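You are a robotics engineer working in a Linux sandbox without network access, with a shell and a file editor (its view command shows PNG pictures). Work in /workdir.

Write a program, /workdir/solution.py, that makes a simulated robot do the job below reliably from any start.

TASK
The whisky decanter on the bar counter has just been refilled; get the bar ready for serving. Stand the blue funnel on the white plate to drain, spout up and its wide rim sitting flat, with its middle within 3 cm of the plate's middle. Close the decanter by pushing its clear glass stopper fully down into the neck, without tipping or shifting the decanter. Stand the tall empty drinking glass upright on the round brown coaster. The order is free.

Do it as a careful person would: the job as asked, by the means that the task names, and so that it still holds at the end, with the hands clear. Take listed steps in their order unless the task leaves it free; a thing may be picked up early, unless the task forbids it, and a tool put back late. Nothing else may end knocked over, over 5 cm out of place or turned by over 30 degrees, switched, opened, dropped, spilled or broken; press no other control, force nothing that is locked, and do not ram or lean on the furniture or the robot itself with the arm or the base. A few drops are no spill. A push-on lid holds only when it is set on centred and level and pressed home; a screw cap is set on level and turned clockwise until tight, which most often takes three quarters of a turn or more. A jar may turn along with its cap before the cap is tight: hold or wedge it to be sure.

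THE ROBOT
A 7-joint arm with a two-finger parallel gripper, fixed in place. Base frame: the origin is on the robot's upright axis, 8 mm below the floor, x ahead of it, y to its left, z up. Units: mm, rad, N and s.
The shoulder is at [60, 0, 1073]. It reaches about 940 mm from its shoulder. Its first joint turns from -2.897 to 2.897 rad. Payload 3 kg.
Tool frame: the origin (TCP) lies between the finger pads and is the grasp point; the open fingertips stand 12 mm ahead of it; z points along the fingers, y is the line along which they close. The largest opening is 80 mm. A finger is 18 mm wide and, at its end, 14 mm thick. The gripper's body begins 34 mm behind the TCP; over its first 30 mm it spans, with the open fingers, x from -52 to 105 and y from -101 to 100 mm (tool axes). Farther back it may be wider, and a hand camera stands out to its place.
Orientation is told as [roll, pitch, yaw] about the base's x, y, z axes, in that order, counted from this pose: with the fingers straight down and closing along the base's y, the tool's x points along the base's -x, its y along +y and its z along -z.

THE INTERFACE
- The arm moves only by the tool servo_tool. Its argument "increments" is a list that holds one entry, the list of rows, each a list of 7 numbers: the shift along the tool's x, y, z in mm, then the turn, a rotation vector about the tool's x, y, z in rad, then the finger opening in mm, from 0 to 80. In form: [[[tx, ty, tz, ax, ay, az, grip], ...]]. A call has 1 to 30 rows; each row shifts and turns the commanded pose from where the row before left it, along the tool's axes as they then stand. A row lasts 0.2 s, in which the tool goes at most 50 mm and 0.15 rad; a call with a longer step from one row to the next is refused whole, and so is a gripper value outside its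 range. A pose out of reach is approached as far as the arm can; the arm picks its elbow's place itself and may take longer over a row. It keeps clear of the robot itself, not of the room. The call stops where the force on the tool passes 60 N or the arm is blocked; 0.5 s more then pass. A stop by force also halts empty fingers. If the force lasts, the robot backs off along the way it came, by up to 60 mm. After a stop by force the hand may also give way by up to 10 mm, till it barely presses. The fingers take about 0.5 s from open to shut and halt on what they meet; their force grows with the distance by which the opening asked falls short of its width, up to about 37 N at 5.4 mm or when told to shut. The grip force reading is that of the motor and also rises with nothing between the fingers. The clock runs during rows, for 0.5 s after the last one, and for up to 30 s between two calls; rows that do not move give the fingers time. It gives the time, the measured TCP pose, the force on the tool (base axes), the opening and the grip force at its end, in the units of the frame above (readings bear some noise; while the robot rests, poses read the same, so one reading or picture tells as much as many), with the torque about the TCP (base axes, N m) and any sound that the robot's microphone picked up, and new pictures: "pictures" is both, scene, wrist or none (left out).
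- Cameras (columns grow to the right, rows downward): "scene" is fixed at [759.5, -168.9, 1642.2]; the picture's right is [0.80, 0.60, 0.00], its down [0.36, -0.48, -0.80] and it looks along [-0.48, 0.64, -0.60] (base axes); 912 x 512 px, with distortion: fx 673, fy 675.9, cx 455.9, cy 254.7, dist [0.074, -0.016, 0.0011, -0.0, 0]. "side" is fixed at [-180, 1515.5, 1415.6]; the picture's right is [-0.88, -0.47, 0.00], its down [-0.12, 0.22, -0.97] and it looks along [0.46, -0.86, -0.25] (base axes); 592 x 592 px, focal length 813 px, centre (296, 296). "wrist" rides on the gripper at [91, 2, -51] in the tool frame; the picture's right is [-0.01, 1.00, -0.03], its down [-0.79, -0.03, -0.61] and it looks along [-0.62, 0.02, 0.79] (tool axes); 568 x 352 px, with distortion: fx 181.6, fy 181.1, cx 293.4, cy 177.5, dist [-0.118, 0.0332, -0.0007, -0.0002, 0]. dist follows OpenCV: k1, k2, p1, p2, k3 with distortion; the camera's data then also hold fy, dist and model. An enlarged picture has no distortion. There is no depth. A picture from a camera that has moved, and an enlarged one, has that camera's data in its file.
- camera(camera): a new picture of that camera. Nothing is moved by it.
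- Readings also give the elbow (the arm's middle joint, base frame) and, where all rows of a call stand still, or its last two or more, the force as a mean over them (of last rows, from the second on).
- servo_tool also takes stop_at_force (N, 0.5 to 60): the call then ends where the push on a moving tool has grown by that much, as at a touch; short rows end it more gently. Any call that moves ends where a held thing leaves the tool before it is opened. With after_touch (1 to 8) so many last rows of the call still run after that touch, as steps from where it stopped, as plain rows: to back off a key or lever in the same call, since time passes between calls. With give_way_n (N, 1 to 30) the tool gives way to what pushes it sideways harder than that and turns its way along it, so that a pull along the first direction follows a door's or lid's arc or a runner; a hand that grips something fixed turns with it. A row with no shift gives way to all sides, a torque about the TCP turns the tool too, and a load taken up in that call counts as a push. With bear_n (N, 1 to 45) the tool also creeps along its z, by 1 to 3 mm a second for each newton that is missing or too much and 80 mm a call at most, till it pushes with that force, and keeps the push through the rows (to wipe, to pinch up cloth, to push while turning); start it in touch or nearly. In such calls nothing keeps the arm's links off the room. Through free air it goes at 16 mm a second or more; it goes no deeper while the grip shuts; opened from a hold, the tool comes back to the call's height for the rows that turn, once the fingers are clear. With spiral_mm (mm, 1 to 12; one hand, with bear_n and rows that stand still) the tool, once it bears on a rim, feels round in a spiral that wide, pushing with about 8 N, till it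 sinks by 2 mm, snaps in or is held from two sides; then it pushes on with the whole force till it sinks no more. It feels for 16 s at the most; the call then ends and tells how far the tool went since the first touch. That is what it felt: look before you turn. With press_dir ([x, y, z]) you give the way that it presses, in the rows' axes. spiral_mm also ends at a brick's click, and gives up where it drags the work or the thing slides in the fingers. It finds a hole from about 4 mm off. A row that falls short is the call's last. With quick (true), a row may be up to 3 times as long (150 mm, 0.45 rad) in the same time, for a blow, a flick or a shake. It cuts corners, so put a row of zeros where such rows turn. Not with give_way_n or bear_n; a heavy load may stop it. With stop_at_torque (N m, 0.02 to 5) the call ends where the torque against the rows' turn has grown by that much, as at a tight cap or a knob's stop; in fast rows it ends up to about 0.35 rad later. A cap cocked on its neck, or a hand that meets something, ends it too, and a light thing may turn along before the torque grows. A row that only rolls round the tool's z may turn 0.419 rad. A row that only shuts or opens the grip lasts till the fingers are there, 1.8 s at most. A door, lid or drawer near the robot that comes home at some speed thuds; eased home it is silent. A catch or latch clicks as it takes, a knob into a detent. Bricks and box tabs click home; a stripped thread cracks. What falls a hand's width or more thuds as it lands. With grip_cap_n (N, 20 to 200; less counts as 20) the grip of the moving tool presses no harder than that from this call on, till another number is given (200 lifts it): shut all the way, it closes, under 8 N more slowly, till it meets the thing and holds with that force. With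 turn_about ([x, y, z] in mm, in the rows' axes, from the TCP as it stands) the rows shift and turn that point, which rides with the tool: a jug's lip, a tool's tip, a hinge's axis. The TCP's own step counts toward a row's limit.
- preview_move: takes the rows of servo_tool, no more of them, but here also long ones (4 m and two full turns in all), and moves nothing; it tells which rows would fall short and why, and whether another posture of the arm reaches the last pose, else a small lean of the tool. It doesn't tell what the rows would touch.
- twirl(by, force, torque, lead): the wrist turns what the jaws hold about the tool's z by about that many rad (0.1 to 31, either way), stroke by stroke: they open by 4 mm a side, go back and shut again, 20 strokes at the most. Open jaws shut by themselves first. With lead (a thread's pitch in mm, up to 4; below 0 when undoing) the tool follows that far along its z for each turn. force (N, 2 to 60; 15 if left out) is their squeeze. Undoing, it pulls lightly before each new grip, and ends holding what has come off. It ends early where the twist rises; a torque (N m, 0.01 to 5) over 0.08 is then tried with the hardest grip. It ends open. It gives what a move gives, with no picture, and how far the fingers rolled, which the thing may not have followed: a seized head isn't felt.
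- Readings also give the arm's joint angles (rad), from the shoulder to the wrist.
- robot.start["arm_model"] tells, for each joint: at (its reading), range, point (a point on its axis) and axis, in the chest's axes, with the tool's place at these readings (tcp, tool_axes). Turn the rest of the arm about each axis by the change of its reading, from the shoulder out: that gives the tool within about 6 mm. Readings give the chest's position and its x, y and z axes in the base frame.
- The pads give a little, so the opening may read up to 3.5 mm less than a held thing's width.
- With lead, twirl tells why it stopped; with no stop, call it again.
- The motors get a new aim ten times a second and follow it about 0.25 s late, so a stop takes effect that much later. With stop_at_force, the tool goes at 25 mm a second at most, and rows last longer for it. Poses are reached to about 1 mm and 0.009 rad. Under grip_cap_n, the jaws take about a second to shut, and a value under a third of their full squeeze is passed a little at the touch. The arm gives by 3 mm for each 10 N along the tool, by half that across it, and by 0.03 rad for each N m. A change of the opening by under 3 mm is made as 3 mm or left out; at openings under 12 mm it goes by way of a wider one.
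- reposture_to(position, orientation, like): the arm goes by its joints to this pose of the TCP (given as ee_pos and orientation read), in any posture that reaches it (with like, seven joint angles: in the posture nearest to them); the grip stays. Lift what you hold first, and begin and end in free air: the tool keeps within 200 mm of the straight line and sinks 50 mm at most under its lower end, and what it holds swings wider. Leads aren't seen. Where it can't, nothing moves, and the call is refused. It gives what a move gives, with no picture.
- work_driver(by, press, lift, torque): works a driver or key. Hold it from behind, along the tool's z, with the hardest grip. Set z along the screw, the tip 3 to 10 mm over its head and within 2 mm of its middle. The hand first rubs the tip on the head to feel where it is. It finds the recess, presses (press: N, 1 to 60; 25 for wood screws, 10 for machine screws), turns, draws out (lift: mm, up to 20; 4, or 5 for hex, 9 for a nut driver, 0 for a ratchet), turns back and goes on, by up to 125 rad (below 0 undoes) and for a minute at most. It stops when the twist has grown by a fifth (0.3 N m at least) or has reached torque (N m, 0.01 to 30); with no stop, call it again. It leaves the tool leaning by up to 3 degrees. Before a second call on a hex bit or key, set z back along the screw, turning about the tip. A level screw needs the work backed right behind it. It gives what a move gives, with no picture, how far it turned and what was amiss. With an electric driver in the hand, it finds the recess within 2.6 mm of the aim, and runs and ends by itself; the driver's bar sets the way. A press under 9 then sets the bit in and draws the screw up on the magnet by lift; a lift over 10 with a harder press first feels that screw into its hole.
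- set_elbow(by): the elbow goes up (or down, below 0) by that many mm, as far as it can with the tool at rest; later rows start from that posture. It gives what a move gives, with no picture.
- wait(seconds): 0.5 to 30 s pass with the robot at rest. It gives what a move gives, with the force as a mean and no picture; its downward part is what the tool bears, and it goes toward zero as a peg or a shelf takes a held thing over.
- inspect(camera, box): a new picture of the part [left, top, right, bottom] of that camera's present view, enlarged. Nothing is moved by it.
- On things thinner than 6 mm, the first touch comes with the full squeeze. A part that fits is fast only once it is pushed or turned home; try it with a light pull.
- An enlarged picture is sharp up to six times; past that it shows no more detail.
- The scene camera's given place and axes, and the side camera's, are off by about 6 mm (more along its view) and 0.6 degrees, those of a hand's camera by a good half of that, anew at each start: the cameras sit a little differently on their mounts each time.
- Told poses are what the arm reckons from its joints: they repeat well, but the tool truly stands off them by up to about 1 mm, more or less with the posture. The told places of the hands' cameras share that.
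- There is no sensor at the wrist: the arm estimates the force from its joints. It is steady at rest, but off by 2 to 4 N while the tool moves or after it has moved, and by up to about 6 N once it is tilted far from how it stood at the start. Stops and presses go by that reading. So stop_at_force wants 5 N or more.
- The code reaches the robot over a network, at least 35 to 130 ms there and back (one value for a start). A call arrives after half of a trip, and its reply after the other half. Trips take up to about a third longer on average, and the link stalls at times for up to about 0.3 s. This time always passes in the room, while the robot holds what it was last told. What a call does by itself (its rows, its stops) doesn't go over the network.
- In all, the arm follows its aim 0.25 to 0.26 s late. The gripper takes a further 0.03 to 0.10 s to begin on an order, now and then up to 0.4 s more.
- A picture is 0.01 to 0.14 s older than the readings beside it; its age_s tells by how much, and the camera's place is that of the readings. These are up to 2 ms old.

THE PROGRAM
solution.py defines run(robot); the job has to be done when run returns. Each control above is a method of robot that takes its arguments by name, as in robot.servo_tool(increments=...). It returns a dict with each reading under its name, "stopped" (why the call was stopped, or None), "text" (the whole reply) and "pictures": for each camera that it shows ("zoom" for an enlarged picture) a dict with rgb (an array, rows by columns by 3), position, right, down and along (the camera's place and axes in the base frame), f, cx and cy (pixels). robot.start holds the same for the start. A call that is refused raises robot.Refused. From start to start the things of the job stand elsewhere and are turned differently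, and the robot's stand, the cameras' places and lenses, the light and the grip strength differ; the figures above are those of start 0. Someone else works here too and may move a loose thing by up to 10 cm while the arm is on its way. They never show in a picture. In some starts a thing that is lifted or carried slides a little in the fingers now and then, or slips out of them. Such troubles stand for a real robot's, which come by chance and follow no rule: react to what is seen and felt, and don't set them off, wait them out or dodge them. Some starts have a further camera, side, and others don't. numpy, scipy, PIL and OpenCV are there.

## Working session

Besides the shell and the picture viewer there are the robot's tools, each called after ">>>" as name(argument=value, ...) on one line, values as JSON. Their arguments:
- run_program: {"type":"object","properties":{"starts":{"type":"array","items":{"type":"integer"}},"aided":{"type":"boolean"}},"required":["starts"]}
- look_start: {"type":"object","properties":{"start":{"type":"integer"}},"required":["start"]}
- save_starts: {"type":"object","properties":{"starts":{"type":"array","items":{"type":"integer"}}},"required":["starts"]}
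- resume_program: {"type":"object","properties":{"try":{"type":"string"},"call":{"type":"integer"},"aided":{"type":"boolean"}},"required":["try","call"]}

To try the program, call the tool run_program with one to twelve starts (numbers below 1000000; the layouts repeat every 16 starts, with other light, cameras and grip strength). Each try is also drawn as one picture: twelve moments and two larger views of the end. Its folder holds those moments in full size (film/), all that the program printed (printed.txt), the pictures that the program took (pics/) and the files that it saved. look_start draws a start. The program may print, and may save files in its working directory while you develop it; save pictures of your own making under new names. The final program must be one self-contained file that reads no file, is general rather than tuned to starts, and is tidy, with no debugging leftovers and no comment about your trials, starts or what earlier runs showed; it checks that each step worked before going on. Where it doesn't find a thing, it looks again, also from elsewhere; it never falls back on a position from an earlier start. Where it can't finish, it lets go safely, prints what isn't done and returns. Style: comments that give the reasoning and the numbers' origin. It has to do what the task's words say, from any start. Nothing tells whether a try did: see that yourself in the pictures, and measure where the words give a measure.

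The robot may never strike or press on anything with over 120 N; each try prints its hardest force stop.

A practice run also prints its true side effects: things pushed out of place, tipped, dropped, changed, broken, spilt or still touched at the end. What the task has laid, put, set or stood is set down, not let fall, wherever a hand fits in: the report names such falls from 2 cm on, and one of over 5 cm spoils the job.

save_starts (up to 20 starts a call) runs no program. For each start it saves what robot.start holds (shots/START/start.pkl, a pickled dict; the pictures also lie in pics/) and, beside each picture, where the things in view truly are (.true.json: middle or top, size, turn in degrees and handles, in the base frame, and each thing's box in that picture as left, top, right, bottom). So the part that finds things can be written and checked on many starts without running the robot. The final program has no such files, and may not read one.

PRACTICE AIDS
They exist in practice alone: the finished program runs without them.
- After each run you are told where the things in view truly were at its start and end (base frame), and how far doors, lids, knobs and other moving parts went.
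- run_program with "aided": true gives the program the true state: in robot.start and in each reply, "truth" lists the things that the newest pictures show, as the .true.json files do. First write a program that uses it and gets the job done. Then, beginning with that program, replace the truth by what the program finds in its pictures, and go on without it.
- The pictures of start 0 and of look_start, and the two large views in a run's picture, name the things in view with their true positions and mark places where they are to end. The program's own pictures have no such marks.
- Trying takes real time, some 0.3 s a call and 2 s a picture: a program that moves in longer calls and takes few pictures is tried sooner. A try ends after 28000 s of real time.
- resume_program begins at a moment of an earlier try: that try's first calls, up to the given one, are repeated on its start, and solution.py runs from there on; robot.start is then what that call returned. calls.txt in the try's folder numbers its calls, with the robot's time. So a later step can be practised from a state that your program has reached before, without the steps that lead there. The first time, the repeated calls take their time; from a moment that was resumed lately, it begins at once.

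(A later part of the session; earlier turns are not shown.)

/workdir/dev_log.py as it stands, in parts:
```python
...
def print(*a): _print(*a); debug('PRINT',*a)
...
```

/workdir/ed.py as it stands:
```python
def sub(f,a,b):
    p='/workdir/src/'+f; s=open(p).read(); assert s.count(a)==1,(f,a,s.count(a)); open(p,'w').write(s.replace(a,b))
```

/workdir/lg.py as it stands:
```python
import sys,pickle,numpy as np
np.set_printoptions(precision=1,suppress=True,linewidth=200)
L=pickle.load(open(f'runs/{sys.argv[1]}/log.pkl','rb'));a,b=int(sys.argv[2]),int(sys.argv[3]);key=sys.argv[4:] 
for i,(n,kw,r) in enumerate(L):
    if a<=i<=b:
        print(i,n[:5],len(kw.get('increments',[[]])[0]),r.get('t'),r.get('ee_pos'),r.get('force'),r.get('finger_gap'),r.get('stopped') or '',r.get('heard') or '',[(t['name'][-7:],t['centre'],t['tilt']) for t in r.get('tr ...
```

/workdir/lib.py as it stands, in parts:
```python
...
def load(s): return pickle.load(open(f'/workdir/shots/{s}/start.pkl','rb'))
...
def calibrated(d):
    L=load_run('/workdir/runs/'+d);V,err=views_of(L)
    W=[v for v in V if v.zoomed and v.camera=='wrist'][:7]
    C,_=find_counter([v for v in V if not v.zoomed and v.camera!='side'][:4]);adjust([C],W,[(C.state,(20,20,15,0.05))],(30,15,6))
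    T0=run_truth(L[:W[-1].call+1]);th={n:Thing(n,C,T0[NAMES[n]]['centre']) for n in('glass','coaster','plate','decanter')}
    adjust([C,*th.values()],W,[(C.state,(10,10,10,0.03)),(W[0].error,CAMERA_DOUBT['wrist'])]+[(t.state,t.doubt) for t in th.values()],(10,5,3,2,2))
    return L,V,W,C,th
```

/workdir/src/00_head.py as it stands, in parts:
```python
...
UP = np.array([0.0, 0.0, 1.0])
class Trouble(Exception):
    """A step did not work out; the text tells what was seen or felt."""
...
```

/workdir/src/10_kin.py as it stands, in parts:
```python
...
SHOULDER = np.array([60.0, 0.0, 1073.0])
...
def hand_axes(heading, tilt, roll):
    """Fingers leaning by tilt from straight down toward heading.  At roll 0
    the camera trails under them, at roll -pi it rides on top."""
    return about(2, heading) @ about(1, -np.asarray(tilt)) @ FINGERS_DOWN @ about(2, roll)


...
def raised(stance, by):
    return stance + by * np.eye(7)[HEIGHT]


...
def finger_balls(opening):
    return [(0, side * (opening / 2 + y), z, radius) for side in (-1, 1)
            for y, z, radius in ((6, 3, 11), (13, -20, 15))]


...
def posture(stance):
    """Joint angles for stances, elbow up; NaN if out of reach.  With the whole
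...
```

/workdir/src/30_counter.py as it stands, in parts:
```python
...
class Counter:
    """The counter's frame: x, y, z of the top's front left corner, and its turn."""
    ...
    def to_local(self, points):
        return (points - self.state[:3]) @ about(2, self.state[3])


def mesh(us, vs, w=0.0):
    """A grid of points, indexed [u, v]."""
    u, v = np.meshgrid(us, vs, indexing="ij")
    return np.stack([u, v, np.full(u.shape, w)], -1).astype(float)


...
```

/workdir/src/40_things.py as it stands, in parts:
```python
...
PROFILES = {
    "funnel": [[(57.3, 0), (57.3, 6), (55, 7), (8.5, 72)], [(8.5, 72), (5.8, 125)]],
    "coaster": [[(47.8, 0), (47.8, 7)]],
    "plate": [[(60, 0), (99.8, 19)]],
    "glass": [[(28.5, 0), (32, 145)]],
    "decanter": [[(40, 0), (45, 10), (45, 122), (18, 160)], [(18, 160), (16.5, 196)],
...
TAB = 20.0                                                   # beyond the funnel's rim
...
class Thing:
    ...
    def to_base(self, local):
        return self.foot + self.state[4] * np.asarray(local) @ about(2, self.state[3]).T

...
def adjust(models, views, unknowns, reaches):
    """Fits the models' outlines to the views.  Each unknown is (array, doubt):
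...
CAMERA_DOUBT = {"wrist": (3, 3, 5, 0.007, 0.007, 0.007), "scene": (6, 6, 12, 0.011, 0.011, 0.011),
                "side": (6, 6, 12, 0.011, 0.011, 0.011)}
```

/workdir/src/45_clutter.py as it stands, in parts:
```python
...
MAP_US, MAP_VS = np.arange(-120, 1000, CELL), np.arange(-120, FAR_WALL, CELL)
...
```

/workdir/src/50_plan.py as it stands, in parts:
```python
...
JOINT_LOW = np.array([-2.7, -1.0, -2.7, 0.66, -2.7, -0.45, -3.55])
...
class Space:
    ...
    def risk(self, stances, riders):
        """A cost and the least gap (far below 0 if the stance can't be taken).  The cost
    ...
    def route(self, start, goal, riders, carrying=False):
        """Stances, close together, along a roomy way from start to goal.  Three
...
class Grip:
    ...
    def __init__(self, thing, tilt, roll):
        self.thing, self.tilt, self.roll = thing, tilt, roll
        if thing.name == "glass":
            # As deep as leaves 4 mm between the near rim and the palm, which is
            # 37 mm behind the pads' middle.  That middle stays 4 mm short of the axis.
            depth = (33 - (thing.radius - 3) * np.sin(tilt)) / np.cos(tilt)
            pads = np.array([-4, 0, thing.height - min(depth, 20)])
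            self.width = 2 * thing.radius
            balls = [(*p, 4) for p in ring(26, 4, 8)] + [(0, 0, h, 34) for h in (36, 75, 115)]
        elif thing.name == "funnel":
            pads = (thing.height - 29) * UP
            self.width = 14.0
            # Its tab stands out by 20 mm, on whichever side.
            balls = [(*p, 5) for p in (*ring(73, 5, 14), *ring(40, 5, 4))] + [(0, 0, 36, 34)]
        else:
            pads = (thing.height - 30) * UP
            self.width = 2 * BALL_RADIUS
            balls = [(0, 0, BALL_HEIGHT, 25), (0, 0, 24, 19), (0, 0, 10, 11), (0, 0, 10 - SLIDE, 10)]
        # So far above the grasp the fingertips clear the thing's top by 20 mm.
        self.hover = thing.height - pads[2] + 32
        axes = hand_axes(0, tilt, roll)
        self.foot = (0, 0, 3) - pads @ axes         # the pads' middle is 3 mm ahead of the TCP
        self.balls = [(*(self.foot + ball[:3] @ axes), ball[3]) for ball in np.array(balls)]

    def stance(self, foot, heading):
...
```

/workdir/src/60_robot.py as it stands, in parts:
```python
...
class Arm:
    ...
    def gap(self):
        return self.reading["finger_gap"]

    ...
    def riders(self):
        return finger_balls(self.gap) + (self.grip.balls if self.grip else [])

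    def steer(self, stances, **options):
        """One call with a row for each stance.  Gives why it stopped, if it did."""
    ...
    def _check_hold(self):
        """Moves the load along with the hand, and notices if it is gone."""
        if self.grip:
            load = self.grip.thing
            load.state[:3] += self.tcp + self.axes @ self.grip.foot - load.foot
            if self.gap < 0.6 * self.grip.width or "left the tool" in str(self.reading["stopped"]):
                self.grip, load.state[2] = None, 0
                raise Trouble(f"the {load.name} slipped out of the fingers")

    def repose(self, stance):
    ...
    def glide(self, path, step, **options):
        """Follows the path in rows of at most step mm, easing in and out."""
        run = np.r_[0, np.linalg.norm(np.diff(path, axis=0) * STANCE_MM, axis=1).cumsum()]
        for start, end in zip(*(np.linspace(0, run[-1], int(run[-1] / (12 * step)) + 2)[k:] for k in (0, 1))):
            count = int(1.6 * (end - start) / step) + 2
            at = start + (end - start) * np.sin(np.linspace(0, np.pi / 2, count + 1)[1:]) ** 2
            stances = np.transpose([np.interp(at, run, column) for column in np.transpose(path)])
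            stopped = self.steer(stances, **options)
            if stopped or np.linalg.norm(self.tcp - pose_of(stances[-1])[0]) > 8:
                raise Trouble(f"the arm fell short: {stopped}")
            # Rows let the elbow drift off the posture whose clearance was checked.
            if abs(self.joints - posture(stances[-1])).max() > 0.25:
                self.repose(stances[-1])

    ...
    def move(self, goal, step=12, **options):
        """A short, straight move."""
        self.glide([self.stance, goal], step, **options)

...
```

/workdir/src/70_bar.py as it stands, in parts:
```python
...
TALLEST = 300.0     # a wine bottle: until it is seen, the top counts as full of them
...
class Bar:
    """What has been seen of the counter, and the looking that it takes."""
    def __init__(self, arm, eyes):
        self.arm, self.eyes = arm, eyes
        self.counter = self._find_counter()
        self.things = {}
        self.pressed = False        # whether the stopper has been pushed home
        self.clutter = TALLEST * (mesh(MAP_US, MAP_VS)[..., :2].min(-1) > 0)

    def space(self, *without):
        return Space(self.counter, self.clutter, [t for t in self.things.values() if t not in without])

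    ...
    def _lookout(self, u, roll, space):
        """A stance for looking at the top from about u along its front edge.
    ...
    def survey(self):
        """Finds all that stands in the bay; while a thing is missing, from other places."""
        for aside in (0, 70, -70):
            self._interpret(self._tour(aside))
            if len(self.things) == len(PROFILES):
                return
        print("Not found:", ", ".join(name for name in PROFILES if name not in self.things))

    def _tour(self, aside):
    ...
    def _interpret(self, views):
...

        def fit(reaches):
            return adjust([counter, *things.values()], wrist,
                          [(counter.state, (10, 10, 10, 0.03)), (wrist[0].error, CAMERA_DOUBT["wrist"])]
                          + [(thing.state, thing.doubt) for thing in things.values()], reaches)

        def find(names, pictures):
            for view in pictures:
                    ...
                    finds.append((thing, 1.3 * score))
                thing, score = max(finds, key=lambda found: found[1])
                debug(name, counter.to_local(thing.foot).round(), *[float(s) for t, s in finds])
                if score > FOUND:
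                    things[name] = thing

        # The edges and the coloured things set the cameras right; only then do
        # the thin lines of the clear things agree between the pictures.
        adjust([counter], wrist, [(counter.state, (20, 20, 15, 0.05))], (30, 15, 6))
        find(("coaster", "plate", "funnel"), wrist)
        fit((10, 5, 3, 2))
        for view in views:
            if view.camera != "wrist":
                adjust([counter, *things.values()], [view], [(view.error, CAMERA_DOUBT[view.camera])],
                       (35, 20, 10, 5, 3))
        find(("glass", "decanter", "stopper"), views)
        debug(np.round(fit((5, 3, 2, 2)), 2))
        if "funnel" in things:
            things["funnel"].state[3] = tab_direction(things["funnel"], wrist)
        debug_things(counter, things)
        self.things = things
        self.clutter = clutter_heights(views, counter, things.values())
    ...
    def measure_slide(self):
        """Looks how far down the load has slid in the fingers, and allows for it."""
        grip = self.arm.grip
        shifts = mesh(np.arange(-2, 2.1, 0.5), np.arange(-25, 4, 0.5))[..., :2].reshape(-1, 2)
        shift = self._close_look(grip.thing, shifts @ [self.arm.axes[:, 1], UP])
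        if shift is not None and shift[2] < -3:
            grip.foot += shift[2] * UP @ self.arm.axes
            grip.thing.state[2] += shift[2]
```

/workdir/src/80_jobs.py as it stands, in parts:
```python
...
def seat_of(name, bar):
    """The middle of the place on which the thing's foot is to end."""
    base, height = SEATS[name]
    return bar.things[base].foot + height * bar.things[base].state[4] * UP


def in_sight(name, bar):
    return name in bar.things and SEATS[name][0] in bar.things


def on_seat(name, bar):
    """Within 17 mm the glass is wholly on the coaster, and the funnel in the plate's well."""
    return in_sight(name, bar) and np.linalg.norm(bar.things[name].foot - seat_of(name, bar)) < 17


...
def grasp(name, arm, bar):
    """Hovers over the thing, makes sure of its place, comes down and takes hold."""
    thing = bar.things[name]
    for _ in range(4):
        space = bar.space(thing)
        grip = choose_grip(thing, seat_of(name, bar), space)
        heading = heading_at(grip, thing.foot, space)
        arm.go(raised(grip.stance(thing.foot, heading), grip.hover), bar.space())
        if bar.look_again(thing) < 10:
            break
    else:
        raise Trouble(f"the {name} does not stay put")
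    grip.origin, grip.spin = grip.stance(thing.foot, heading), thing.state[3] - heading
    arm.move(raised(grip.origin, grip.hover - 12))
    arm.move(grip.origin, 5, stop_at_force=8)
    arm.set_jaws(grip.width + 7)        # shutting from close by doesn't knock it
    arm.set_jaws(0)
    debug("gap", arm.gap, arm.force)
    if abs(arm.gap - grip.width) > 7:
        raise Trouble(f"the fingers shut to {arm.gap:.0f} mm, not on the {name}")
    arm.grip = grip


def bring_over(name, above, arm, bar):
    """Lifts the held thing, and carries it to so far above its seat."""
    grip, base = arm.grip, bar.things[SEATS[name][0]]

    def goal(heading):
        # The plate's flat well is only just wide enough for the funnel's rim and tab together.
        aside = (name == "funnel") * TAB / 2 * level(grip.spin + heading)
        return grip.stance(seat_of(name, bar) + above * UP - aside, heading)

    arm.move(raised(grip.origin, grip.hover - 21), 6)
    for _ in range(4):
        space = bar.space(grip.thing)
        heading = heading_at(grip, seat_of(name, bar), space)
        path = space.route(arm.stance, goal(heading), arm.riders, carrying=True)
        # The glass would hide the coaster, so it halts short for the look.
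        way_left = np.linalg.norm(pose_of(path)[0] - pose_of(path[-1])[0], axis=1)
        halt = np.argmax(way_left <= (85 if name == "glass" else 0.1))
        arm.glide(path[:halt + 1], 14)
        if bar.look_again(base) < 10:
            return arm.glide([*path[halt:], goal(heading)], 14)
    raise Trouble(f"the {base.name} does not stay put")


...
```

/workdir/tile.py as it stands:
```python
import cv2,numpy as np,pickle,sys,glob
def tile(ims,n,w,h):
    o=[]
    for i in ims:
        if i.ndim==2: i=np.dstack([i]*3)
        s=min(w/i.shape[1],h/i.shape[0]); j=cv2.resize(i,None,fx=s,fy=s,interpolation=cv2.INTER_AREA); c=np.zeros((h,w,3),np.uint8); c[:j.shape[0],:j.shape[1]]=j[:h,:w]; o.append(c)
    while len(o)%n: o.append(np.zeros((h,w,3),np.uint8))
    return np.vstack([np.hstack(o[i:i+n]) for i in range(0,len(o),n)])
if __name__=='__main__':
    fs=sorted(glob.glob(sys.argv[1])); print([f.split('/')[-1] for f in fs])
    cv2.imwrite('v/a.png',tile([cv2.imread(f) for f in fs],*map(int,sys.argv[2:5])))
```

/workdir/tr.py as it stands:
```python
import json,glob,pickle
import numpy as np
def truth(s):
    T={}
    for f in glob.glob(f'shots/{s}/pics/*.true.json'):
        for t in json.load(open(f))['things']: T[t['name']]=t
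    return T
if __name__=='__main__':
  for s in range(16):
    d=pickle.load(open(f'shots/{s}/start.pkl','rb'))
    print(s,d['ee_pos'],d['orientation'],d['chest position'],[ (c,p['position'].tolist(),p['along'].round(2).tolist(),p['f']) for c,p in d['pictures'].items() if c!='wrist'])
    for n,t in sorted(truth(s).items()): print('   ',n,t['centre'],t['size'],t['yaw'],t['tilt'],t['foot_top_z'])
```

```bash
cd /workdir && python3 lg.py 012_start78 94 106 funnel highball; python3 lg.py 012_start78 138 146 funnel plate;  python3 lg.py 012_start78 207 219 funnel ; python3 - <<'E'
import pickle
L=pickle.load(open('/workdir/runs/012_start78/log.pkl','rb'))
for i in (94,96,97,99,100,101,102,138,139): print(i,L[i][2]['joint angles'],L[i][2]['elbow'],L[i][2]['orientation'],L[i][2]['moment'])
print(L[100][2]['text'][:900])
E
```

```text
94 repos 0 170.4 [280.9, 251.3, 1069.3] [1.7, 0.2, 0.0] 80.0   [('funnel', [281.0, 240.0, 972.0], 0), ('l glass', [213.0, 705.0, 989.0], 0)]
95 inspe 0 None None None None   [('funnel', [281.0, 240.0, 972.0], 0), ('l glass', [213.0, 705.0, 989.0], 0)]
96 servo 3 171.7 [281.7, 250.7, 1057.2] [2.1, 1.8, -0.5] 80.0   [('funnel', [281.0, 240.0, 972.0], 0), ('l glass', [213.0, 705.0, 989.0], 0)]
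97 servo 17 175.6 [282.0, 251.1, 1008.7] [1.7, 1.2, -1.5] 80.0   [('funnel', [281.0, 240.0, 972.0], 0), ('l glass', [213.0, 705.0, 989.0], 0)]
98 servo 3 177.1 [282.0, 250.9, 1008.0] [2.8, -0.7, -1.4] 20.8   [('funnel', [281.0, 240.0, 972.0], 0), ('l glass', [213.0, 705.0, 989.0], 0)]
99 servo 3 178.5 [282.0, 251.0, 1008.0] [3.0, -0.6, -1.2] 16.8   [('funnel', [281.0, 240.0, 972.0], 0), ('l glass', [213.0, 705.0, 989.0], 0)]
100 servo 12 181.9 [281.9, 250.5, 1049.6] [0.3, -1.4, 1.9] 16.8 stopped in row 12: the force on the tool passed its limit at 60 N (the readings are from after the stop); the commanded pose is now the measured one  [('funnel', [285.0, 251.0, 972.0], 0), ('l glass', [213.0, 705.0, 989.0], 0)]
101 servo 8 184.1 [281.7, 250.4, 1075.0] [2.5, 1.4, 1.1] 0.0   [('funnel', [284.0, 250.0, 972.0], 0), ('l glass', [213.0, 705.0, 989.0], 0)]
102 servo 8 186.2 [281.4, 250.5, 1099.0] [-0.4, 1.8, 1.1] 0.0   [('funnel', [284.0, 250.0, 972.0], 0), ('l glass', [213.0, 705.0, 989.0], 0)]
103 servo 3 187.8 [281.8, 250.7, 1099.8] [0.0, 2.0, 0.6] 79.6   [('funnel', [284.0, 250.0, 972.0], 0), ('l glass', [213.0, 705.0, 989.0], 0)]
104 repos 0 189.9 [363.7, 185.0, 1107.5] [1.1, 1.4, 1.1] 79.6   [('funnel', [284.0, 250.0, 972.0], 0), ('l glass', [213.0, 705.0, 989.0], 0)]
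105 repos 0 192.3 [468.5, 98.4, 1232.7] [1.0, -0.2, 0.7] 79.6   [('funnel', [284.0, 250.0, 972.0], 0), ('l glass', [213.0, 705.0, 989.0], 0)]
106 repos 0 193.5 [505.5, 72.1, 1254.7] [1.7, 0.9, 2.1] 79.6   [('funnel', [284.0, 250.0, 972.0], 0), ('l glass', [213.0, 705.0, 989.0], 0)]
138 servo 3 248.4 [284.7, 261.2, 1007.8] [1.5, 1.4, 2.0] 16.8   [('funnel', [284.0, 250.0, 972.0], 0), ('e plate', [99.0, 523.0, 919.0], 0)]
139 servo 12 251.3 [285.0, 261.0, 1047.4] [1.4, -0.2, -0.8] 13.6   [('funnel', [283.0, 252.0, 973.0], 0), ('e plate', [99.0, 523.0, 919.0], 0)]
140 servo 17 256.1 [269.7, 345.8, 1051.5] [-0.3, -0.2, 0.4] 13.6   [('funnel', [272.0, 337.0, 977.0], 0), ('e plate', [99.0, 523.0, 919.0], 0)]
141 servo 17 260.1 [231.3, 406.0, 1067.8] [0.3, -0.2, 1.7] 13.6   [('funnel', [238.0, 401.0, 993.0], 0), ('e plate', [99.0, 523.0, 919.0], 0)]
142 servo 17 264.0 [171.7, 466.8, 1068.6] [-0.7, -0.6, -0.4] 13.6   [('funnel', [181.0, 467.0, 994.0], 0), ('e plate', [99.0, 523.0, 919.0], 0)]
143 servo 17 266.8 [111.7, 507.6, 1062.3] [1.1, 1.3, 1.8] 0.0 stopped in row 12: the held thing left the tool; the commanded pose is now the measured one  [('funnel', [128.0, 508.0, 985.0], 7), ('e plate', [99.0, 523.0, 919.0], 0)]
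144 servo 15 270.4 [111.2, 507.8, 1112.3] [-2.6, -1.0, 0.5] 0.0   [('funnel', [128.0, 508.0, 985.0], 7), ('e plate', [99.0, 523.0, 919.0], 0)]
145 servo 3 271.9 [111.2, 507.9, 1112.3] [-2.7, -1.0, 0.4] 80.0   [('funnel', [128.0, 508.0, 985.0], 7), ('e plate', [99.0, 523.0, 919.0], 0)]
146 repos 0 273.6 [51.5, 435.2, 1253.4] [-0.3, -0.6, 0.6] 80.0   [('funnel', [128.0, 508.0, 985.0], 7), ('e plate', [99.0, 523.0, 919.0], 0)]
207 inspe 0 None None None None   [('funnel', [128.0, 508.0, 985.0], 7)]
208 servo 3 379.6 [126.4, 500.5, 1062.0] [-0.9, -0.6, 0.5] 80.0   [('funnel', [128.0, 508.0, 985.0], 7)]
209 servo 17 383.6 [126.4, 501.2, 1012.5] [-0.8, 1.2, -0.4] 80.0   [('funnel', [128.0, 508.0, 985.0], 7)]
210 servo 3 385.1 [126.4, 501.2, 1012.5] [-0.5, 1.3, -0.3] 20.6   [('funnel', [138.0, 510.0, 987.0], 8)]
211 servo 3 386.4 [125.7, 501.6, 1014.4] [-1.5, 3.9, 2.9] 17.2   [('funnel', [135.0, 514.0, 989.0], 4)]
212 servo 12 389.4 [127.7, 499.2, 1050.6] [-1.7, 2.3, 0.7] 17.2   [('funnel', [137.0, 512.0, 1025.0], 4)]
213 servo 7 391.5 [90.3, 517.4, 1052.3] [-0.2, 0.7, -0.9] 17.2   [('funnel', [98.0, 531.0, 1027.0], 4)]
214 inspe 0 None None None None   [('funnel', [98.0, 531.0, 1027.0], 4)]
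215 servo 2 392.5 [88.8, 516.4, 1052.9] [0.2, 1.7, 0.8] 17.2   [('funnel', [97.0, 530.0, 1027.0], 4)]
216 servo 30 399.1 [88.9, 517.1, 1006.1] [-0.2, -0.3, 2.2] 17.2 stopped in row 30: the force on the tool changed by as much as was asked; the commanded pose now lies on the row's line, as far along as the tool got  [('funnel', [97.0, 530.0, 980.0], 2)]
217 servo 3 400.4 [89.2, 516.4, 1005.9] [-1.4, -0.1, 1.5] 25.2   [('funnel', [96.0, 530.0, 980.0], 2)]
218 servo 3 402.0 [89.2, 516.3, 1005.9] [-1.4, -0.1, 1.3] 80.0   [('funnel', [96.0, 530.0, 980.0], 2)]
219 servo 10 404.5 [88.9, 516.8, 1066.9] [-0.8, -1.3, 0.9] 80.0   [('funnel', [96.0, 530.0, 980.0], 2)]
94 [0.773, -0.634, 0.295, 2.683, -0.34, 1.189, -1.236] [-44.9, -69.0, 1373.9] [-0.002, 0.498, 2.388] [-0.23, 0.26, -0.11]
96 [0.77, -0.62, 0.298, 2.704, -0.347, 1.155, -1.222] [-43.1, -66.1, 1375.9] [-0.002, 0.498, 2.389] [-0.24, 0.2, -0.09]
97 [0.747, -0.538, 0.328, 2.77, -0.386, 1.031, -1.134] [-27.0, -44.9, 1384.9] [0.0, 0.506, 2.381] [-0.24, 0.22, -0.03]
99 [0.747, -0.536, 0.326, 2.77, -0.386, 1.031, -1.134] [-26.9, -44.1, 1385.0] [0.002, 0.506, 2.382] [-0.06, 0.46, -0.05]
100 [0.766, -0.607, 0.3, 2.714, -0.351, 1.14, -1.206] [-40.2, -62.9, 1377.0] [-0.002, 0.496, 2.381] [0.19, 0.27, 0.13]
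101 [0.773, -0.639, 0.291, 2.67, -0.339, 1.206, -1.239] [-46.4, -70.0, 1374.1] [-0.002, 0.497, 2.381] [-0.27, 0.35, -0.09]
102 [0.777, -0.66, 0.284, 2.625, -0.332, 1.267, -1.269] [-49.9, -75.1, 1371.0] [-0.002, 0.497, 2.381] [-0.23, -0.04, 0.0]
138 [0.749, -0.503, 0.326, 2.745, -0.394, 1.019, -1.133] [-19.1, -38.0, 1388.0] [0.0, 0.499, 2.393] [-0.15, 0.43, 0.21]
139 [0.768, -0.569, 0.305, 2.693, -0.365, 1.122, -1.203] [-32.0, -55.0, 1382.0] [0.0, 0.499, 2.403] [-0.03, 0.07, 0.11]
t: 181.9
ee_pos: [281.9, 250.5, 1049.6]
orientation: [-0.002, 0.496, 2.381]
force: [0.3, -1.4, 1.9]
moment: [0.19, 0.27, 0.13]
finger_gap: 16.8
gripper_force: 0.1
joint angles: [0.766, -0.607, 0.3, 2.714, -0.351, 1.14, -1.206]
elbow: [-40.2, -62.9, 1377.0]
joints allow a turn about the tool's z of: [2.618, -2.793]
chest position: [0.0, -0.0, 1072.9]
chest axes: [[1.0, 0.0, 0.0], [0.0, 1.0, 0.0], [0.0, 0.0, 1.0]]
stops so far: 1, the hardest at 60 N
stopped in row 12: the force on the tool passed its limit at 60 N (the readings are from after the stop); the commanded pose is now the measured one
```

View /workdir/runs/012_start78/film.png

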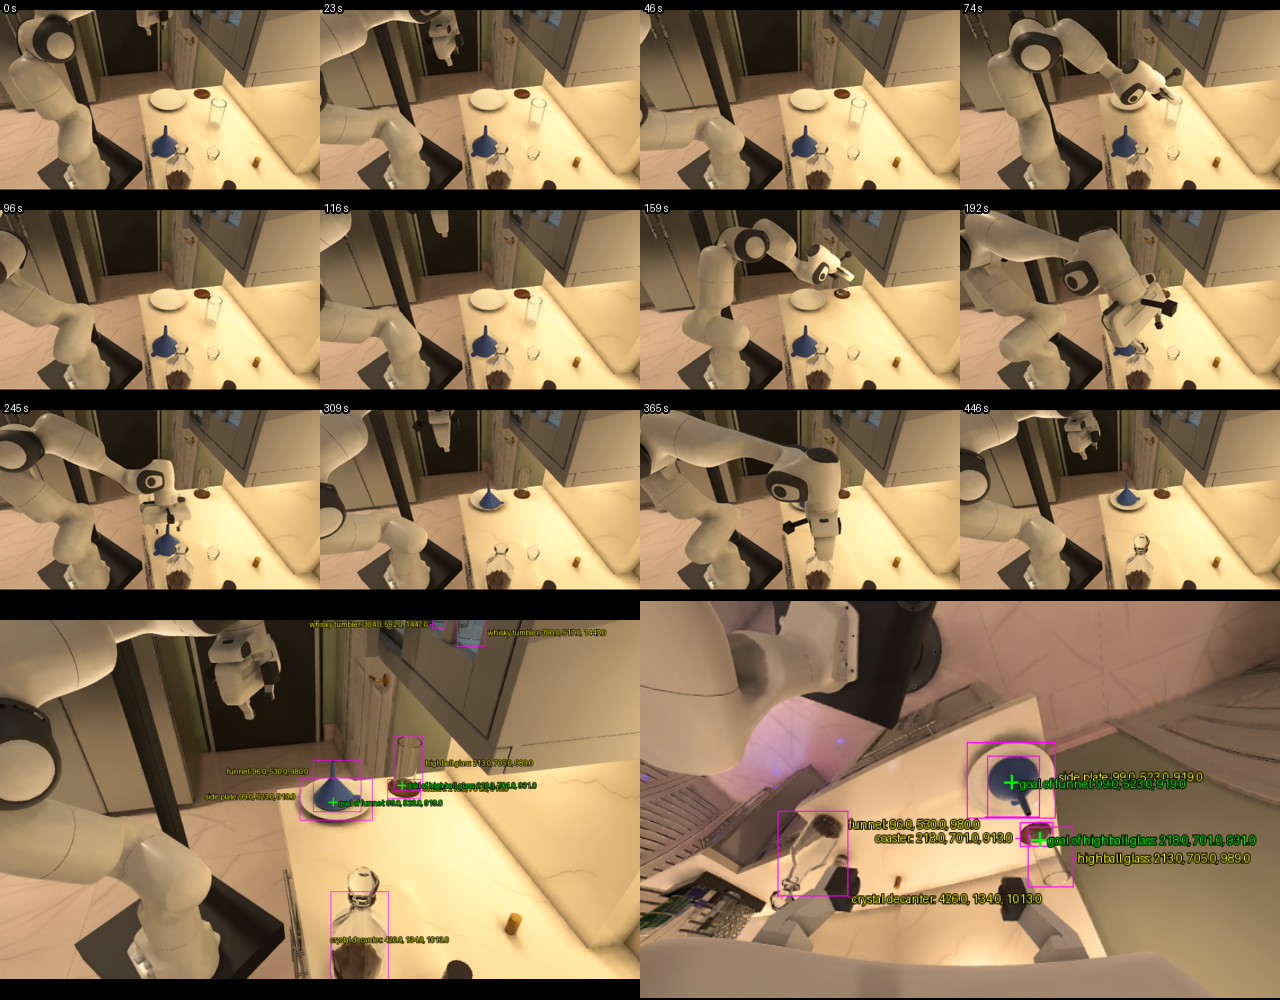

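```bash
cd /workdir && python3 - <<'E'
import pickle,glob,numpy as np
L=pickle.load(open('/workdir/runs/012_start78/log.pkl','rb'))
for i in range(219,248):
    n,kw,r=L[i]
    if 'ee_pos' in r: print(i,n[:5],r['t'],np.round(r['ee_pos']),np.round(r['joint angles'],1))
# funnel gap vs slide
for d in sorted(glob.glob('runs/01[012]*/log.pkl')):
    L=pickle.load(open(d,'rb'));o=[];z0=None
    for n,kw,r in L:
        T={t['name']:t for t in r.get('truth') or []}
        if n=='servo_tool' and kw['increments'][0][0][6]==0 and 10<r['finger_gap']<19 and 'funnel' in T:
            z=r['ee_pos'][2]-T['funnel']['centre'][2]; z0=z0 or z; o.append('%.1f/%.0f'%(r['finger_gap'],z-z0))
    print(d[5:-8],*o)
E
cat slides.py | head -30
```

```text
219 servo 404.5 [  89.  517. 1067.] [ 1.5 -0.3  0.   2.6 -0.   0.3 -3.1]
220 repos 406.4 [  52.  434. 1257.] [ 1.6 -0.8 -0.   2.6 -0.   0.5 -3.1]
222 servo 411.8 [  38.  378. 1320.] [ 1.7 -0.9 -0.1  2.5  0.1  0.9 -3.1]
223 servo 414.9 [  31.  321. 1385.] [ 2.  -0.9 -0.2  2.2 -0.   1.4 -2.8]
224 repos 416.3 [  59.  284. 1499.] [ 1.6 -0.9 -0.1  1.9  0.1  1.5 -2.9]
225 repos 417.6 [ 124.  273. 1642.] [ 1.4 -0.8 -0.   1.7  0.   1.2 -3.1]
226 repos 418.9 [ 218.  235. 1662.] [ 1.  -0.8 -0.   1.6 -0.   1.2 -3.1]
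227 repos 420.6 [ 330.  107. 1536.] [ 0.4 -0.7 -0.1  1.6  0.1  1.7 -3.1]
228 repos 422.9 [ 420.  130. 1288.] [ 0.4 -0.9 -0.   2.6 -0.   0.8 -3.1]
229 repos 423.9 [ 432.  139. 1255.] [ 0.4 -0.9 -0.   2.7 -0.1  0.7 -3.1]
231 repos 425.0 [ 506.   72. 1256.] [ 0.2 -0.7 -0.   2.6 -0.   0.4 -3.1]
233 repos 427.8 [ 426.  -17. 1256.] [-0.  -0.6 -0.1  2.2  0.1  1.6 -1.6]
235 repos 430.1 [ 299.  182. 1255.] [ 0.6 -0.9 -0.   2.4  0.1  1.5 -0.5]
237 repos 434.1 [ 254.  204. 1477.] [ 0.9 -0.7 -0.1  1.7  0.2  1.8 -0.5]
238 repos 435.5 [ 201.  242. 1551.] [ 1.  -0.8 -0.1  1.7  0.2  1.6 -0. ]
239 repos 436.8 [ 151.  265. 1572.] [ 1.2 -0.8 -0.   1.7  0.1  1.5  0.4]
240 repos 437.9 [ 104.  277. 1455.] [ 1.3 -0.8 -0.   1.9  0.1  1.7  0.5]
241 servo 443.2 [  73.  288. 1326.] [ 1.7 -0.9 -0.1  2.2 -0.   1.6  0.9]
242 repos 444.2 [  83.  299. 1256.] [ 1.5 -0.8  0.   2.3 -0.1  1.6  1. ]
244 repos 445.4 [  30.  335. 1256.] [ 1.6 -0.7  0.1  2.2 -0.1  1.6  1.3]
010_start54 16.1/0 16.1/0 16.1/1 16.1/1 16.1/0 16.1/0
010_start57 16.1/0 16.1/-0 15.8/2 15.8/2 15.8/2 15.8/2 15.8/3
010_start60 16.3/0 16.3/0 16.3/0 16.3/0 16.3/0 16.3/-0
010_start61 16.2/0 16.2/0 16.2/0 16.2/1 16.2/1 16.2/0
011_start61 16.6/0 16.6/1 16.4/0 16.4/0 16.4/1 16.4/0
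011_start62 16.5/0 16.5/0 16.5/-1 16.2/-0 16.2/0 16.2/0 16.2/0
011_start63 16.8/0 16.8/-1 16.8/-0 16.8/-1 16.6/-1 16.6/-0 16.6/-1
011_start64 16.6/0 16.6/0 16.6/-1 16.6/-1 16.6/0 16.6/0
011_start65 16.2/0 16.2/-0 16.2/-0 16.2/0 16.2/-1 16.2/-0
011_start66 16.3/0 16.3/-0 16.3/0 16.3/0 16.3/-0 16.3/0
011_start68
011_start71 16.3/0 15.5/12 15.1/14 15.0/18 15.0/18 15.0/18
012_start67 16.5/0 16.5/0 16.5/0 16.5/0 16.5/0 16.5/0
012_start68 16.5/0 16.5/-0 16.5/-0 16.5/-0 16.5/0 16.5/-0
012_start69 16.7/0 16.7/-0 16.7/0 16.3/1 16.3/1 16.3/1
012_start70 16.4/0 16.4/0 16.4/1 16.4/-0 16.4/0 16.4/1 16.4/0
012_start72 16.3/0 16.3/0 16.3/0 16.3/-0 16.3/0 16.3/0 16.3/0
012_start73 16.7/0 16.7/-1 16.7/-1 16.7/-0 16.7/-0 16.7/-0 16.7/-1
012_start74 16.5/0 16.5/1 16.5/1 16.5/1 16.5/0 16.5/0
012_start75 16.4/0 16.4/0 16.4/-0 16.4/-0 16.4/0 16.4/0
012_start76 16.6/0 16.6/0 16.6/1 16.4/0 16.4/1 16.4/0
012_start77 16.6/0 16.6/1 16.4/1 16.4/0 16.4/0 16.4/0
012_start78 16.8/0 16.8/42 16.8/-0 13.6/38 13.6/38 13.6/39 13.6/39 17.2/-11 17.2/-10 17.2/-11 17.2/-10 17.2/-10
012_start79 16.4/0 16.4/-0 16.4/-0 16.4/-0 16.4/-0 16.4/-1
"""events from truth: slides in hand, things moved by others"""
from lib import *
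for d in sorted(glob.glob(f'runs/{sys.argv[1]}*')):
    L=pickle.load(open(d+'/log.pkl','rb'));prev={};last={};out=[];start={}
    for i,(n,kw,r) in enumerate(L):
        if 'ee_pos' not in r: continue
        A=axes_of(r['orientation'])
        for t in r.get('truth') or []:
            if 'centre' not in t or t['centre'][2]>1300 or t['centre'][2]<890: continue
            nm=t['name'];c=np.array(t['centre']);rel=(c-r['ee_pos'])@A
            held=3<r['finger_gap']<70 and np.linalg.norm(rel)<85 and r.get('gripper_force',0)>10
            if held and nm in prev:
                if np.linalg.norm(rel-prev[nm][0])>2.2 or abs(t['tilt']-prev[nm][1])>1: out.append(f"[{i}] {nm[-7:]} slid {(A@(rel-prev[nm][0])).round()} tilt {t['tilt']} at {np.linalg.norm(c-start[nm]):.0f}")
            elif nm in last and np.linalg.norm(c-last[nm])>3: out.append(f"[{i}] {nm[-9:]} {'fell' if nm in prev else 'MOVED'} {(c-last[nm]).round()} tilt {t['tilt']} dist {np.linalg.norm(last[nm]-tcp):.0f}>{np.linalg.norm(last[nm]-r['ee_pos']):.0f} t={r['t']}")
            if held: start[nm]=start[nm] if nm in prev else c;prev[nm]=rel,t['tilt']
            else: prev.pop(nm,None)
            last[nm]=c
        tcp=np.array(r['ee_pos'])
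    print(d[5:],'; '.join(out))
```

```bash
cd /workdir && cat > t22.py <<'E'
from lib import *
import lib,os,types
def counter_of(d):
    f=f'cache/C_{d}.pkl'
    if not os.path.exists(f): pickle.dump(calibrated(d)[3].state,open(f,'wb'))
    return Counter(pickle.load(open(f,'rb')))
if __name__=='__main__':
  for low in (-1.0,-1.2):
    JOINT_LOW[1]=low
    for d in('012_start78','012_start75','012_start77','012_start79'):
        b=Bar.__new__(Bar);b.counter=counter_of(d);b.things={};b.clutter=TALLEST*(mesh(MAP_US,MAP_VS)[...,:2].min(-1)>0);b.arm=types.SimpleNamespace(riders=finger_balls(80))
        sp=b.space();S=[b._lookout(u,r,sp) for r,u in[(0,20),(0,240),(0,460),(0,700),(-np.pi,700),(-np.pi,450),(-np.pi,150)]];o=[]
        for a,c in zip(S,S[1:]):
            p=sp.route(a,c,b.arm.riders);o.append('%.0f>%.0f z%.0f q%.2f'%(sp.risk(np.linspace(a,c,50),b.arm.riders)[1].min(),sp.risk(p,b.arm.riders)[1].min(),p[:,2].max()-p[0,2],posture(p)[:,1].min()))
        print(low,d[4:],b.counter.to_local(SHOULDER).round()[:2],' | '.join(o))
E
python3 t22.py
```

```text
-1.0 start78 [ 415. -260.] 12>12 z0 q-0.85 | -10>18 z237 q-0.92 | 31>31 z0 q-0.88 | 12>32 z66 q-0.72 | 32>32 z0 q-0.88 | -39>20 z409 q-0.93
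-1.0 start75 [ 365. -311.] 22>22 z0 q-0.84 | 21>35 z44 q-0.86 | 32>35 z117 q-0.83 | 12>32 z62 q-0.50 | 32>32 z0 q-0.91 | -15>32 z379 q-0.92
-1.0 start77 [ 558. -362.] 44>44 z0 q-0.40 | 51>51 z0 q-0.83 | 35>43 z60 q-0.83 | 11>32 z65 q-0.71 | 29>29 z0 q-0.83 | -17>31 z141 q-0.85
-1.0 start79 [ 498. -334.] 33>56 z35 q-0.60 | 36>36 z0 q-0.87 | 30>36 z99 q-0.87 | 11>32 z68 q-0.68 | 25>32 z49 q-0.93 | -15>32 z166 q-0.93
-1.2 start78 [ 415. -260.] 12>12 z0 q-0.85 | -10>29 z31 q-1.10 | 31>31 z0 q-0.88 | 12>32 z66 q-0.72 | 32>32 z0 q-1.07 | -26>22 z349 q-1.08
-1.2 start75 [ 365. -311.] 22>22 z0 q-0.86 | 29>35 z40 q-0.99 | 31>35 z68 q-0.87 | 12>32 z60 q-0.51 | 31>31 z0 q-0.99 | -17>31 z128 q-1.05
-1.2 start77 [ 558. -362.] 44>44 z0 q-0.40 | 51>51 z0 q-0.83 | 35>43 z49 q-0.83 | 11>32 z64 q-0.71 | 32>32 z0 q-0.91 | -17>32 z96 q-0.99
-1.2 start79 [ 498. -334.] 33>56 z37 q-0.60 | 36>36 z0 q-0.87 | 30>36 z65 q-0.87 | 11>32 z70 q-0.68 | 26>31 z52 q-0.97 | -17>31 z177 q-1.00
```

```bash
cd /workdir && python3 - <<'E'
from ed import sub
# grip: sliding
sub('50_plan.py','''        self.thing, self.tilt, self.roll = thing, tilt, roll
''','''        self.thing, self.tilt, self.roll = thing, tilt, roll
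        # Set when it is taken: the stance, the thing's turn in the hand, the fingers' gap.
        self.origin = self.spin = self.gap = None
        self.slid = 0.0
''')
sub('50_plan.py','''        self.balls = [(*(self.foot + ball[:3] @ axes), ball[3]) for ball in np.array(balls)]
''','''        self.balls = np.array([(*(self.foot + ball[:3] @ axes), ball[3]) for ball in np.array(balls)])

    def slide(self, by):
        """Notes that the thing has slid down in the fingers."""
        shift = -by * UP @ hand_axes(0, self.tilt, self.roll)
        self.slid += by
        self.foot += shift
        self.balls[:, :3] += shift
''')
sub('60_robot.py','(self.grip.balls if self.grip else [])','(list(self.grip.balls) if self.grip else [])')
sub('60_robot.py','''        """Moves the load along with the hand, and notices if it is gone."""
        if self.grip:
            load = self.grip.thing
            load.state[:3] += self.tcp + self.axes @ self.grip.foot - load.foot
            if self.gap < 0.6 * self.grip.width or "left the tool" in str(self.reading["stopped"]):
                self.grip, load.state[2] = None, 0
                raise Trouble(f"the {load.name} slipped out of the fingers")
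''','''        """Moves the load along with the hand, and notices if it slides or is gone."""
        grip = self.grip
        if not grip:
            return
        load = grip.thing
        # The funnel's spout thins by 1 mm in 12; up to 0.7 mm is the pads settling.
        if load.name == "funnel" and 0.7 < grip.gap - self.gap < 4:
            grip.slide(12 * (grip.gap - self.gap))
            grip.gap = self.gap
        load.state[:3] += self.tcp + self.axes @ grip.foot - load.foot
        if (self.gap < 0.6 * grip.width or self.reading["gripper_force"] < 2
                or "left the tool" in str(self.reading["stopped"])):
            self.grip, load.state[2] = None, 0
            raise Trouble(f"the {load.name} slipped out of the fingers")
''')
sub('60_robot.py','''        """Follows the path in rows of at most step mm, easing in and out."""
''','''        """Follows the path in rows of at most step mm, easing in and out.  If a load
        slides on the way, the rest of the path is raised by as much."""
        slid = self.grip.slid if self.grip else 0
''')
sub('60_robot.py','''            stopped = self.steer(stances, **options)
''','''            if self.grip:
                stances = raised(stances, self.grip.slid - slid)
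            stopped = self.steer(stances, **options)
''')
sub('70_bar.py','''            grip.foot += shift[2] * UP @ self.arm.axes
''','''            grip.slide(-shift[2])
''')
sub('80_jobs.py','''    arm.grip = grip


''','''    arm.grip, grip.gap = grip, arm.gap


''')
sub('80_jobs.py','''    arm.move(raised(grip.origin, grip.hover - 21), 6)
''','''    arm.move(raised(grip.origin, grip.hover - 17), 6)
    if grip.slid:
        arm.move(raised(arm.stance, grip.slid), 6)
''')
sub('80_jobs.py','''    """Within 17 mm the glass is wholly on the coaster, and the funnel in the plate's well."""
    return in_sight(name, bar) and np.linalg.norm(bar.things[name].foot - seat_of(name, bar)) < 17
''','''    """Within 17 mm the glass is wholly on the coaster.  The funnel's rim and tab
    stay off the slope of the plate only within 6 mm."""
    if not in_sight(name, bar):
        return False
    middle = bar.things[name].to_base([TAB / 2 if name == "funnel" else 0, 0, 0])
    return np.linalg.norm(middle - seat_of(name, bar)) < (6 if name == "funnel" else 17)
''')
sub('70_bar.py','''        def fit(reaches):
            return adjust([counter, *things.values()], wrist,
                          [(counter.state, (10, 10, 10, 0.03)), (wrist[0].error, CAMERA_DOUBT["wrist"])]
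                          + [(thing.state, thing.doubt) for thing in things.values()], reaches)
''','''        def fit(reaches):
            unknowns = [(thing.state, thing.doubt) for thing in things.values()]
            if not self.calibrated:
                unknowns += [(counter.state, (10, 10, 10, 0.03)), (wrist[0].error, CAMERA_DOUBT["wrist"])]
            return adjust([counter, *things.values()], wrist, unknowns, reaches)
''')
sub('70_bar.py','''        adjust([counter], wrist, [(counter.state, (20, 20, 15, 0.05))], (30, 15, 6))
''','''        if not self.calibrated:
            adjust([counter], wrist, [(counter.state, (20, 20, 15, 0.05))], (30, 15, 6))
''')
sub('70_bar.py','''            if view.camera != "wrist":
''','''            if view.camera != "wrist" and not self.calibrated:
''')
sub('70_bar.py','''            if len(self.things) == len(PROFILES):
                return
''','''            if len(self.things) == len(PROFILES):
                self.calibrated = True
                return
''')
sub('70_bar.py','''        self.pressed = False ''','''        self.calibrated = False     # whether counter and cameras have been measured
        self.pressed = False ''')
E
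sh build.sh; python3 slides.py 012; for d in runs/012*; do echo ${d:14} $(grep ERR $d/debug.txt | cut -d' ' -f3- | tr '\n' '|'); done
```

```text
1535 solution.py
012_start67 [42] funnel MOVED [62. 78.  0.] tilt 0 dist 271>115 t=73.4
012_start68 [18] drink can MOVED [-291.  397.    0.] tilt 0 dist 739>684 t=29.3; [22] drink can MOVED [ 291. -397.    0.] tilt 0 dist 520>500 t=34.4; [27] drink can MOVED [-291.  397.    0.] tilt 0 dist 243>373 t=43.8; [27] drink can MOVED [ 291. -397.    0.] tilt 0 dist 492>184 t=43.8; [29] drink can MOVED [-291.  397.    0.] tilt 0 dist 373>369 t=45.1; [29] drink can MOVED [ 291. -397.    0.] tilt 0 dist 184>176 t=45.1; [30] drink can MOVED [-291.  397.    0.] tilt 0 dist 369>360 t=48.3; [30] drink can MOVED [ 291. -397.    0.] tilt 0 dist 176>156 t=48.3; [31] drink can MOVED [-291.  397.    0.] tilt 0 dist 360>360 t=49.7; [31] drink can MOVED [ 291. -397.    0.] tilt 0 dist 156>156 t=49.7; [32] drink can MOVED [-291.  397.    0.] tilt 0 dist 360>360 t=51.1; [32] drink can MOVED [ 291. -397.    0.] tilt 0 dist 156>157 t=51.1; [33] l glass slid [ -0.   1. -12.] tilt 0 at 16; [33] drink can MOVED [-291.  397.    0.] tilt 0 dist 360>367 t=53.5; [33] drink can MOVED [ 291. -397.    0.] tilt 0 dist 157>171 t=53.5; [34] drink can MOVED [-291.  397.    0.] tilt 0 dist 367>481 t=58.9; [44] drink can MOVED [ 291. -397.    0.] tilt 0 dist 219>252 t=84.3; [46] drink can MOVED [-291.  397.    0.] tilt 0 dist 389>386 t=85.6; [46] drink can MOVED [ 291. -397.    0.] tilt 0 dist 252>248 t=85.6; [47] drink can MOVED [-291.  397.    0.] tilt 0 dist 386>378 t=89.6; [47] drink can MOVED [ 291. -397.    0.] tilt 0 dist 248>236 t=89.6; [48] drink can MOVED [-291.  397.    0.] tilt 0 dist 378>378 t=91.2; [48] drink can MOVED [ 291. -397.    0.] tilt 0 dist 236>236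 t=91.2; [49] drink can MOVED [-291.  397.    0.] tilt 0 dist 378>378 t=92.5; [49] drink can MOVED [ 291. -397.    0.] tilt 0 dist 236>236 t=92.5; [50] drink can MOVED [-291.  397.    0.] tilt 0 dist 378>384 t=95.5; [50] drink can MOVED [ 291. -397.    0.] tilt 0 dist 236>244 t=95.5; [51] drink can MOVED [-291.  397.    0.] tilt 0 dist 384>492 t=99.9; [60] drink can MOVED [ 291. -397.    0.] tilt 0 dist 267>301 t=122.3; [60] drink can MOVED [-291.  397.    0.] tilt 0 dist 555>205 t=122.3; [61] drink can MOVED [ 291. -397.    0.] tilt 0 dist 301>325 t=123.7; [61] drink can MOVED [-291.  397.    0.] tilt 0 dist 205>192 t=123.7; [63] drink can MOVED [ 291. -397.    0.] tilt 0 dist 325>326 t=125.1; [63] drink can MOVED [-291.  397.    0.] tilt 0 dist 192>188 t=125.1; [64] drink can MOVED [ 291. -397.    0.] tilt 0 dist 326>324 t=129.3; [64] drink can MOVED [-291.  397.    0.] tilt 0 dist 188>183 t=129.3; [65] drink can MOVED [ 291. -397.    0.] tilt 0 dist 324>324 t=130.7; [65] drink can MOVED [-291.  397.    0.] tilt 0 dist 183>183 t=130.7; [66] drink can MOVED [ 291. -397.    0.] tilt 0 dist 324>324 t=132.1; [66] drink can MOVED [-291.  397.    0.] tilt 0 dist 183>183 t=132.1; [67] drink can MOVED [ 291. -397.    0.] tilt 0 dist 324>325 t=135.1; [67] drink can MOVED [-291.  397.    0.] tilt 0 dist 183>187 t=135.1; [68] drink can MOVED [ 291. -397.    0.] tilt 0 dist 325>314 t=139.9; [68] drink can MOVED [-291.  397.    0.] tilt 0 dist 187>307 t=139.9; [69] drink can MOVED [ 291. -397.    0.] tilt 0 dist 314>410 t=144.1; [69] drink can MOVED [-291.  397.    0.] tilt 0 dist 307>363 t=144.1; [70] drink can MOVED [ 291. -397.    0.] tilt 0 dist 410>477 t=148.3; [94] drink can MOVED [-291.  397.    0.] tilt 0 dist 798>707 t=190.3; [99] drink can MOVED [ 291. -397.    0.] tilt 0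 dist 487>489 t=198.2
012_start69 [55] funnel fell [  0.   0. -12.] tilt 0 dist 38>38 t=100.8
012_start70 
012_start72 
012_start73 
012_start74 
012_start75 
012_start76 
012_start77 
012_start78 [42] all glass fell [-23.   9. -28.] tilt 0 dist 57>81 t=73.7; [100] funnel fell [ 4. 11.  0.] tilt 0 dist 38>78 t=181.9; [139] funnel slid [ -1.   2. -39.] tilt 0 at 2; [143] funnel fell [-53.  41.  -9.] tilt 7 dist 75>105 t=266.8; [210] funnel MOVED [10.  2.  2.] tilt 8 dist 28>28 t=385.1; [211] funnel MOVED [-3.  4.  2.] tilt 4 dist 29>31 t=386.4; [216] funnel slid [-0. -1. -0.] tilt 2 at 42
012_start79 
67 dz -0.6 co 1.4 pl 1.9 fu 0.6 gl 1.0 de 0.4 st 1.0|dz 1.4 co 1.0 pl 1.1 fu 0.7 gl 0.4 de 0.5 st 0.6|
68 dz 0.1 co 2.3 pl 1.7 fu 1.4 gl 1.9 de 1.3 st 1.3|dz 1.2 co 1.8 pl 1.3 fu 1.1 gl 1.9 de 0.8 st 0.7|
69 dz -0.4 co 0.6 pl 0.4 fu 0.9 gl 0.7 de 0.8 st 0.5|dz 1.0 co 1.8 pl 0.7 fu 1.4 gl 0.9 de 1.1 st 0.9|
70 dz -0.1 co 0.8 pl 0.8 fu 0.1 gl 0.2 de 0.2 st 0.7|dz 0.9 co 1.2 pl 1.3 fu 0.3 gl 0.8 de 0.8 st 0.7|
72 dz -0.2 co 1.7 pl 0.5 fu 0.8 gl 1.3 de 0.1 st 1.2|dz 0.8 co 1.5 pl 0.0 fu 0.9 gl 0.6 de 0.5 st 0.7|
73 dz -1.3 co 0.9 pl 2.0 fu 0.3 gl 0.7 de 0.8 st 0.7|dz -0.1 co 0.5 pl 1.2 fu 0.7 gl 0.5 de 0.3 st 0.2|
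74 dz 0.5 co 0.6 pl 1.2 fu 0.9 gl 1.1 de 1.1 st 0.7|dz 1.5 co 0.8 pl 0.6 fu 0.1 gl 0.6 de 0.4 st 0.4|
75 dz -0.3 co 1.2 pl 0.4 fu 0.1 gl 0.1 de 0.4 st 0.7|dz 0.1 co 1.7 pl 0.5 fu 0.4 gl 1.2 de 0.5 st 0.2|
76 dz -0.3 co 1.3 pl 1.4 fu 0.9 gl 0.9 de 0.6 st 1.1|dz -1.0 co 1.2 pl 0.5 fu 1.2 gl 1.8 de 2.1 st 2.2|
77 dz 1.2 co 1.2 pl 0.4 fu 0.5 gl 0.7 de 1.0 st 0.6|dz 0.9 co 0.8 pl 1.0 fu 0.6 gl 0.9 de 0.3 st 0.4|
78 dz -0.0 co 1.1 pl 1.8 fu 0.8 gl 0.5 de 0.5 st 0.3|dz 0.4 co 1.2 pl 1.5 fu 0.8 gl 0.0 de 0.3 st 0.5|dz -0.4 co 1.0 pl 1.8 fu 0.9 gl 0.9 de 0.2 st 0.6|dz 1.8 co 1.2 pl 1.0 fu 6.6 gl 0.8 de 0.3 st 0.6|dz 3.3 co 2.4 pl 0.8 fu 2.0 gl 2.3 de 0.5 st 0.5|
79 dz 0.5 co 2.9 pl 2.1 fu 1.7 gl 2.5 de 2.1 st 2.2|dz 0.1 co 2.8 pl 2.1 fu 1.4 gl 2.2 de 1.6 st 2.0|
```

```bash
cd /workdir && sed -i "s/if 'centre' not in t or/if sum(x['name']==t['name'] for x in r['truth'])>1 or t['name']=='drink can' or 'centre' not in t or/" slides.py && python3 - <<'E'
import pickle,glob,numpy as np
for d in sorted(glob.glob('runs/01[012]*/log.pkl')):
    L=pickle.load(open(d,'rb'));o={0:[],1:[],2:[]}
    for n,kw,r in L:
        if n=='servo_tool' and kw['increments'][0][0][6]==0 and 10<r['finger_gap']: o[int(r['finger_gap']>30)+int(r['finger_gap']>55)].append(r['gripper_force'])
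    print(d[9:-8],*['%.0f-%.0f'%(min(v),max(v)) for v in o.values() if v],end=' | ')
L=pickle.load(open('runs/012_start69/log.pkl','rb'))
print([(i,L[i][2].get('gripper_force'),L[i][2].get('finger_gap')) for i in range(48,58)])
E
```

```text
start54 37-37 36-37 37-37 | start57 60-60 59-60 52-60 | start60 55-55 54-56 55-56 | start61 58-59 55-60 56-59 | start61 58-59 58-60 48-59 | start62 62-62 62-62 57-62 | start63 21-21 20-22 20-21 | start64 27-27 26-28 25-27 | start65 66-67 67-68 67-67 | start66 50-51 51-52 51-51 | start68 | start71 55-55 54-55 55-55 | start67 55-56 54-55 55-56 | start68 57-57 56-57 57-57 | start69 44-45 44-44 44-44 | start70 50-50 50-50 50-51 | start72 66-68 66-67 67-67 | start73 22-22 22-23 22-22 | start74 22-22 21-23 22-22 | start75 36-38 36-38 37-37 | start76 56-56 55-56 56-56 | start77 47-47 47-48 47-48 | start78 0-32 30-31 28-31 | start79 66-66 65-66 65-65 | [(48, 44.0, 16.7), (49, 43.9, 16.7), (50, 44.3, 16.7), (51, 44.2, 16.3), (52, None, None), (53, 44.6, 16.3), (54, 43.9, 16.3), (55, 0.0, 24.1), (56, 0.1, 79.9), (57, 0.1, 79.9)]
```

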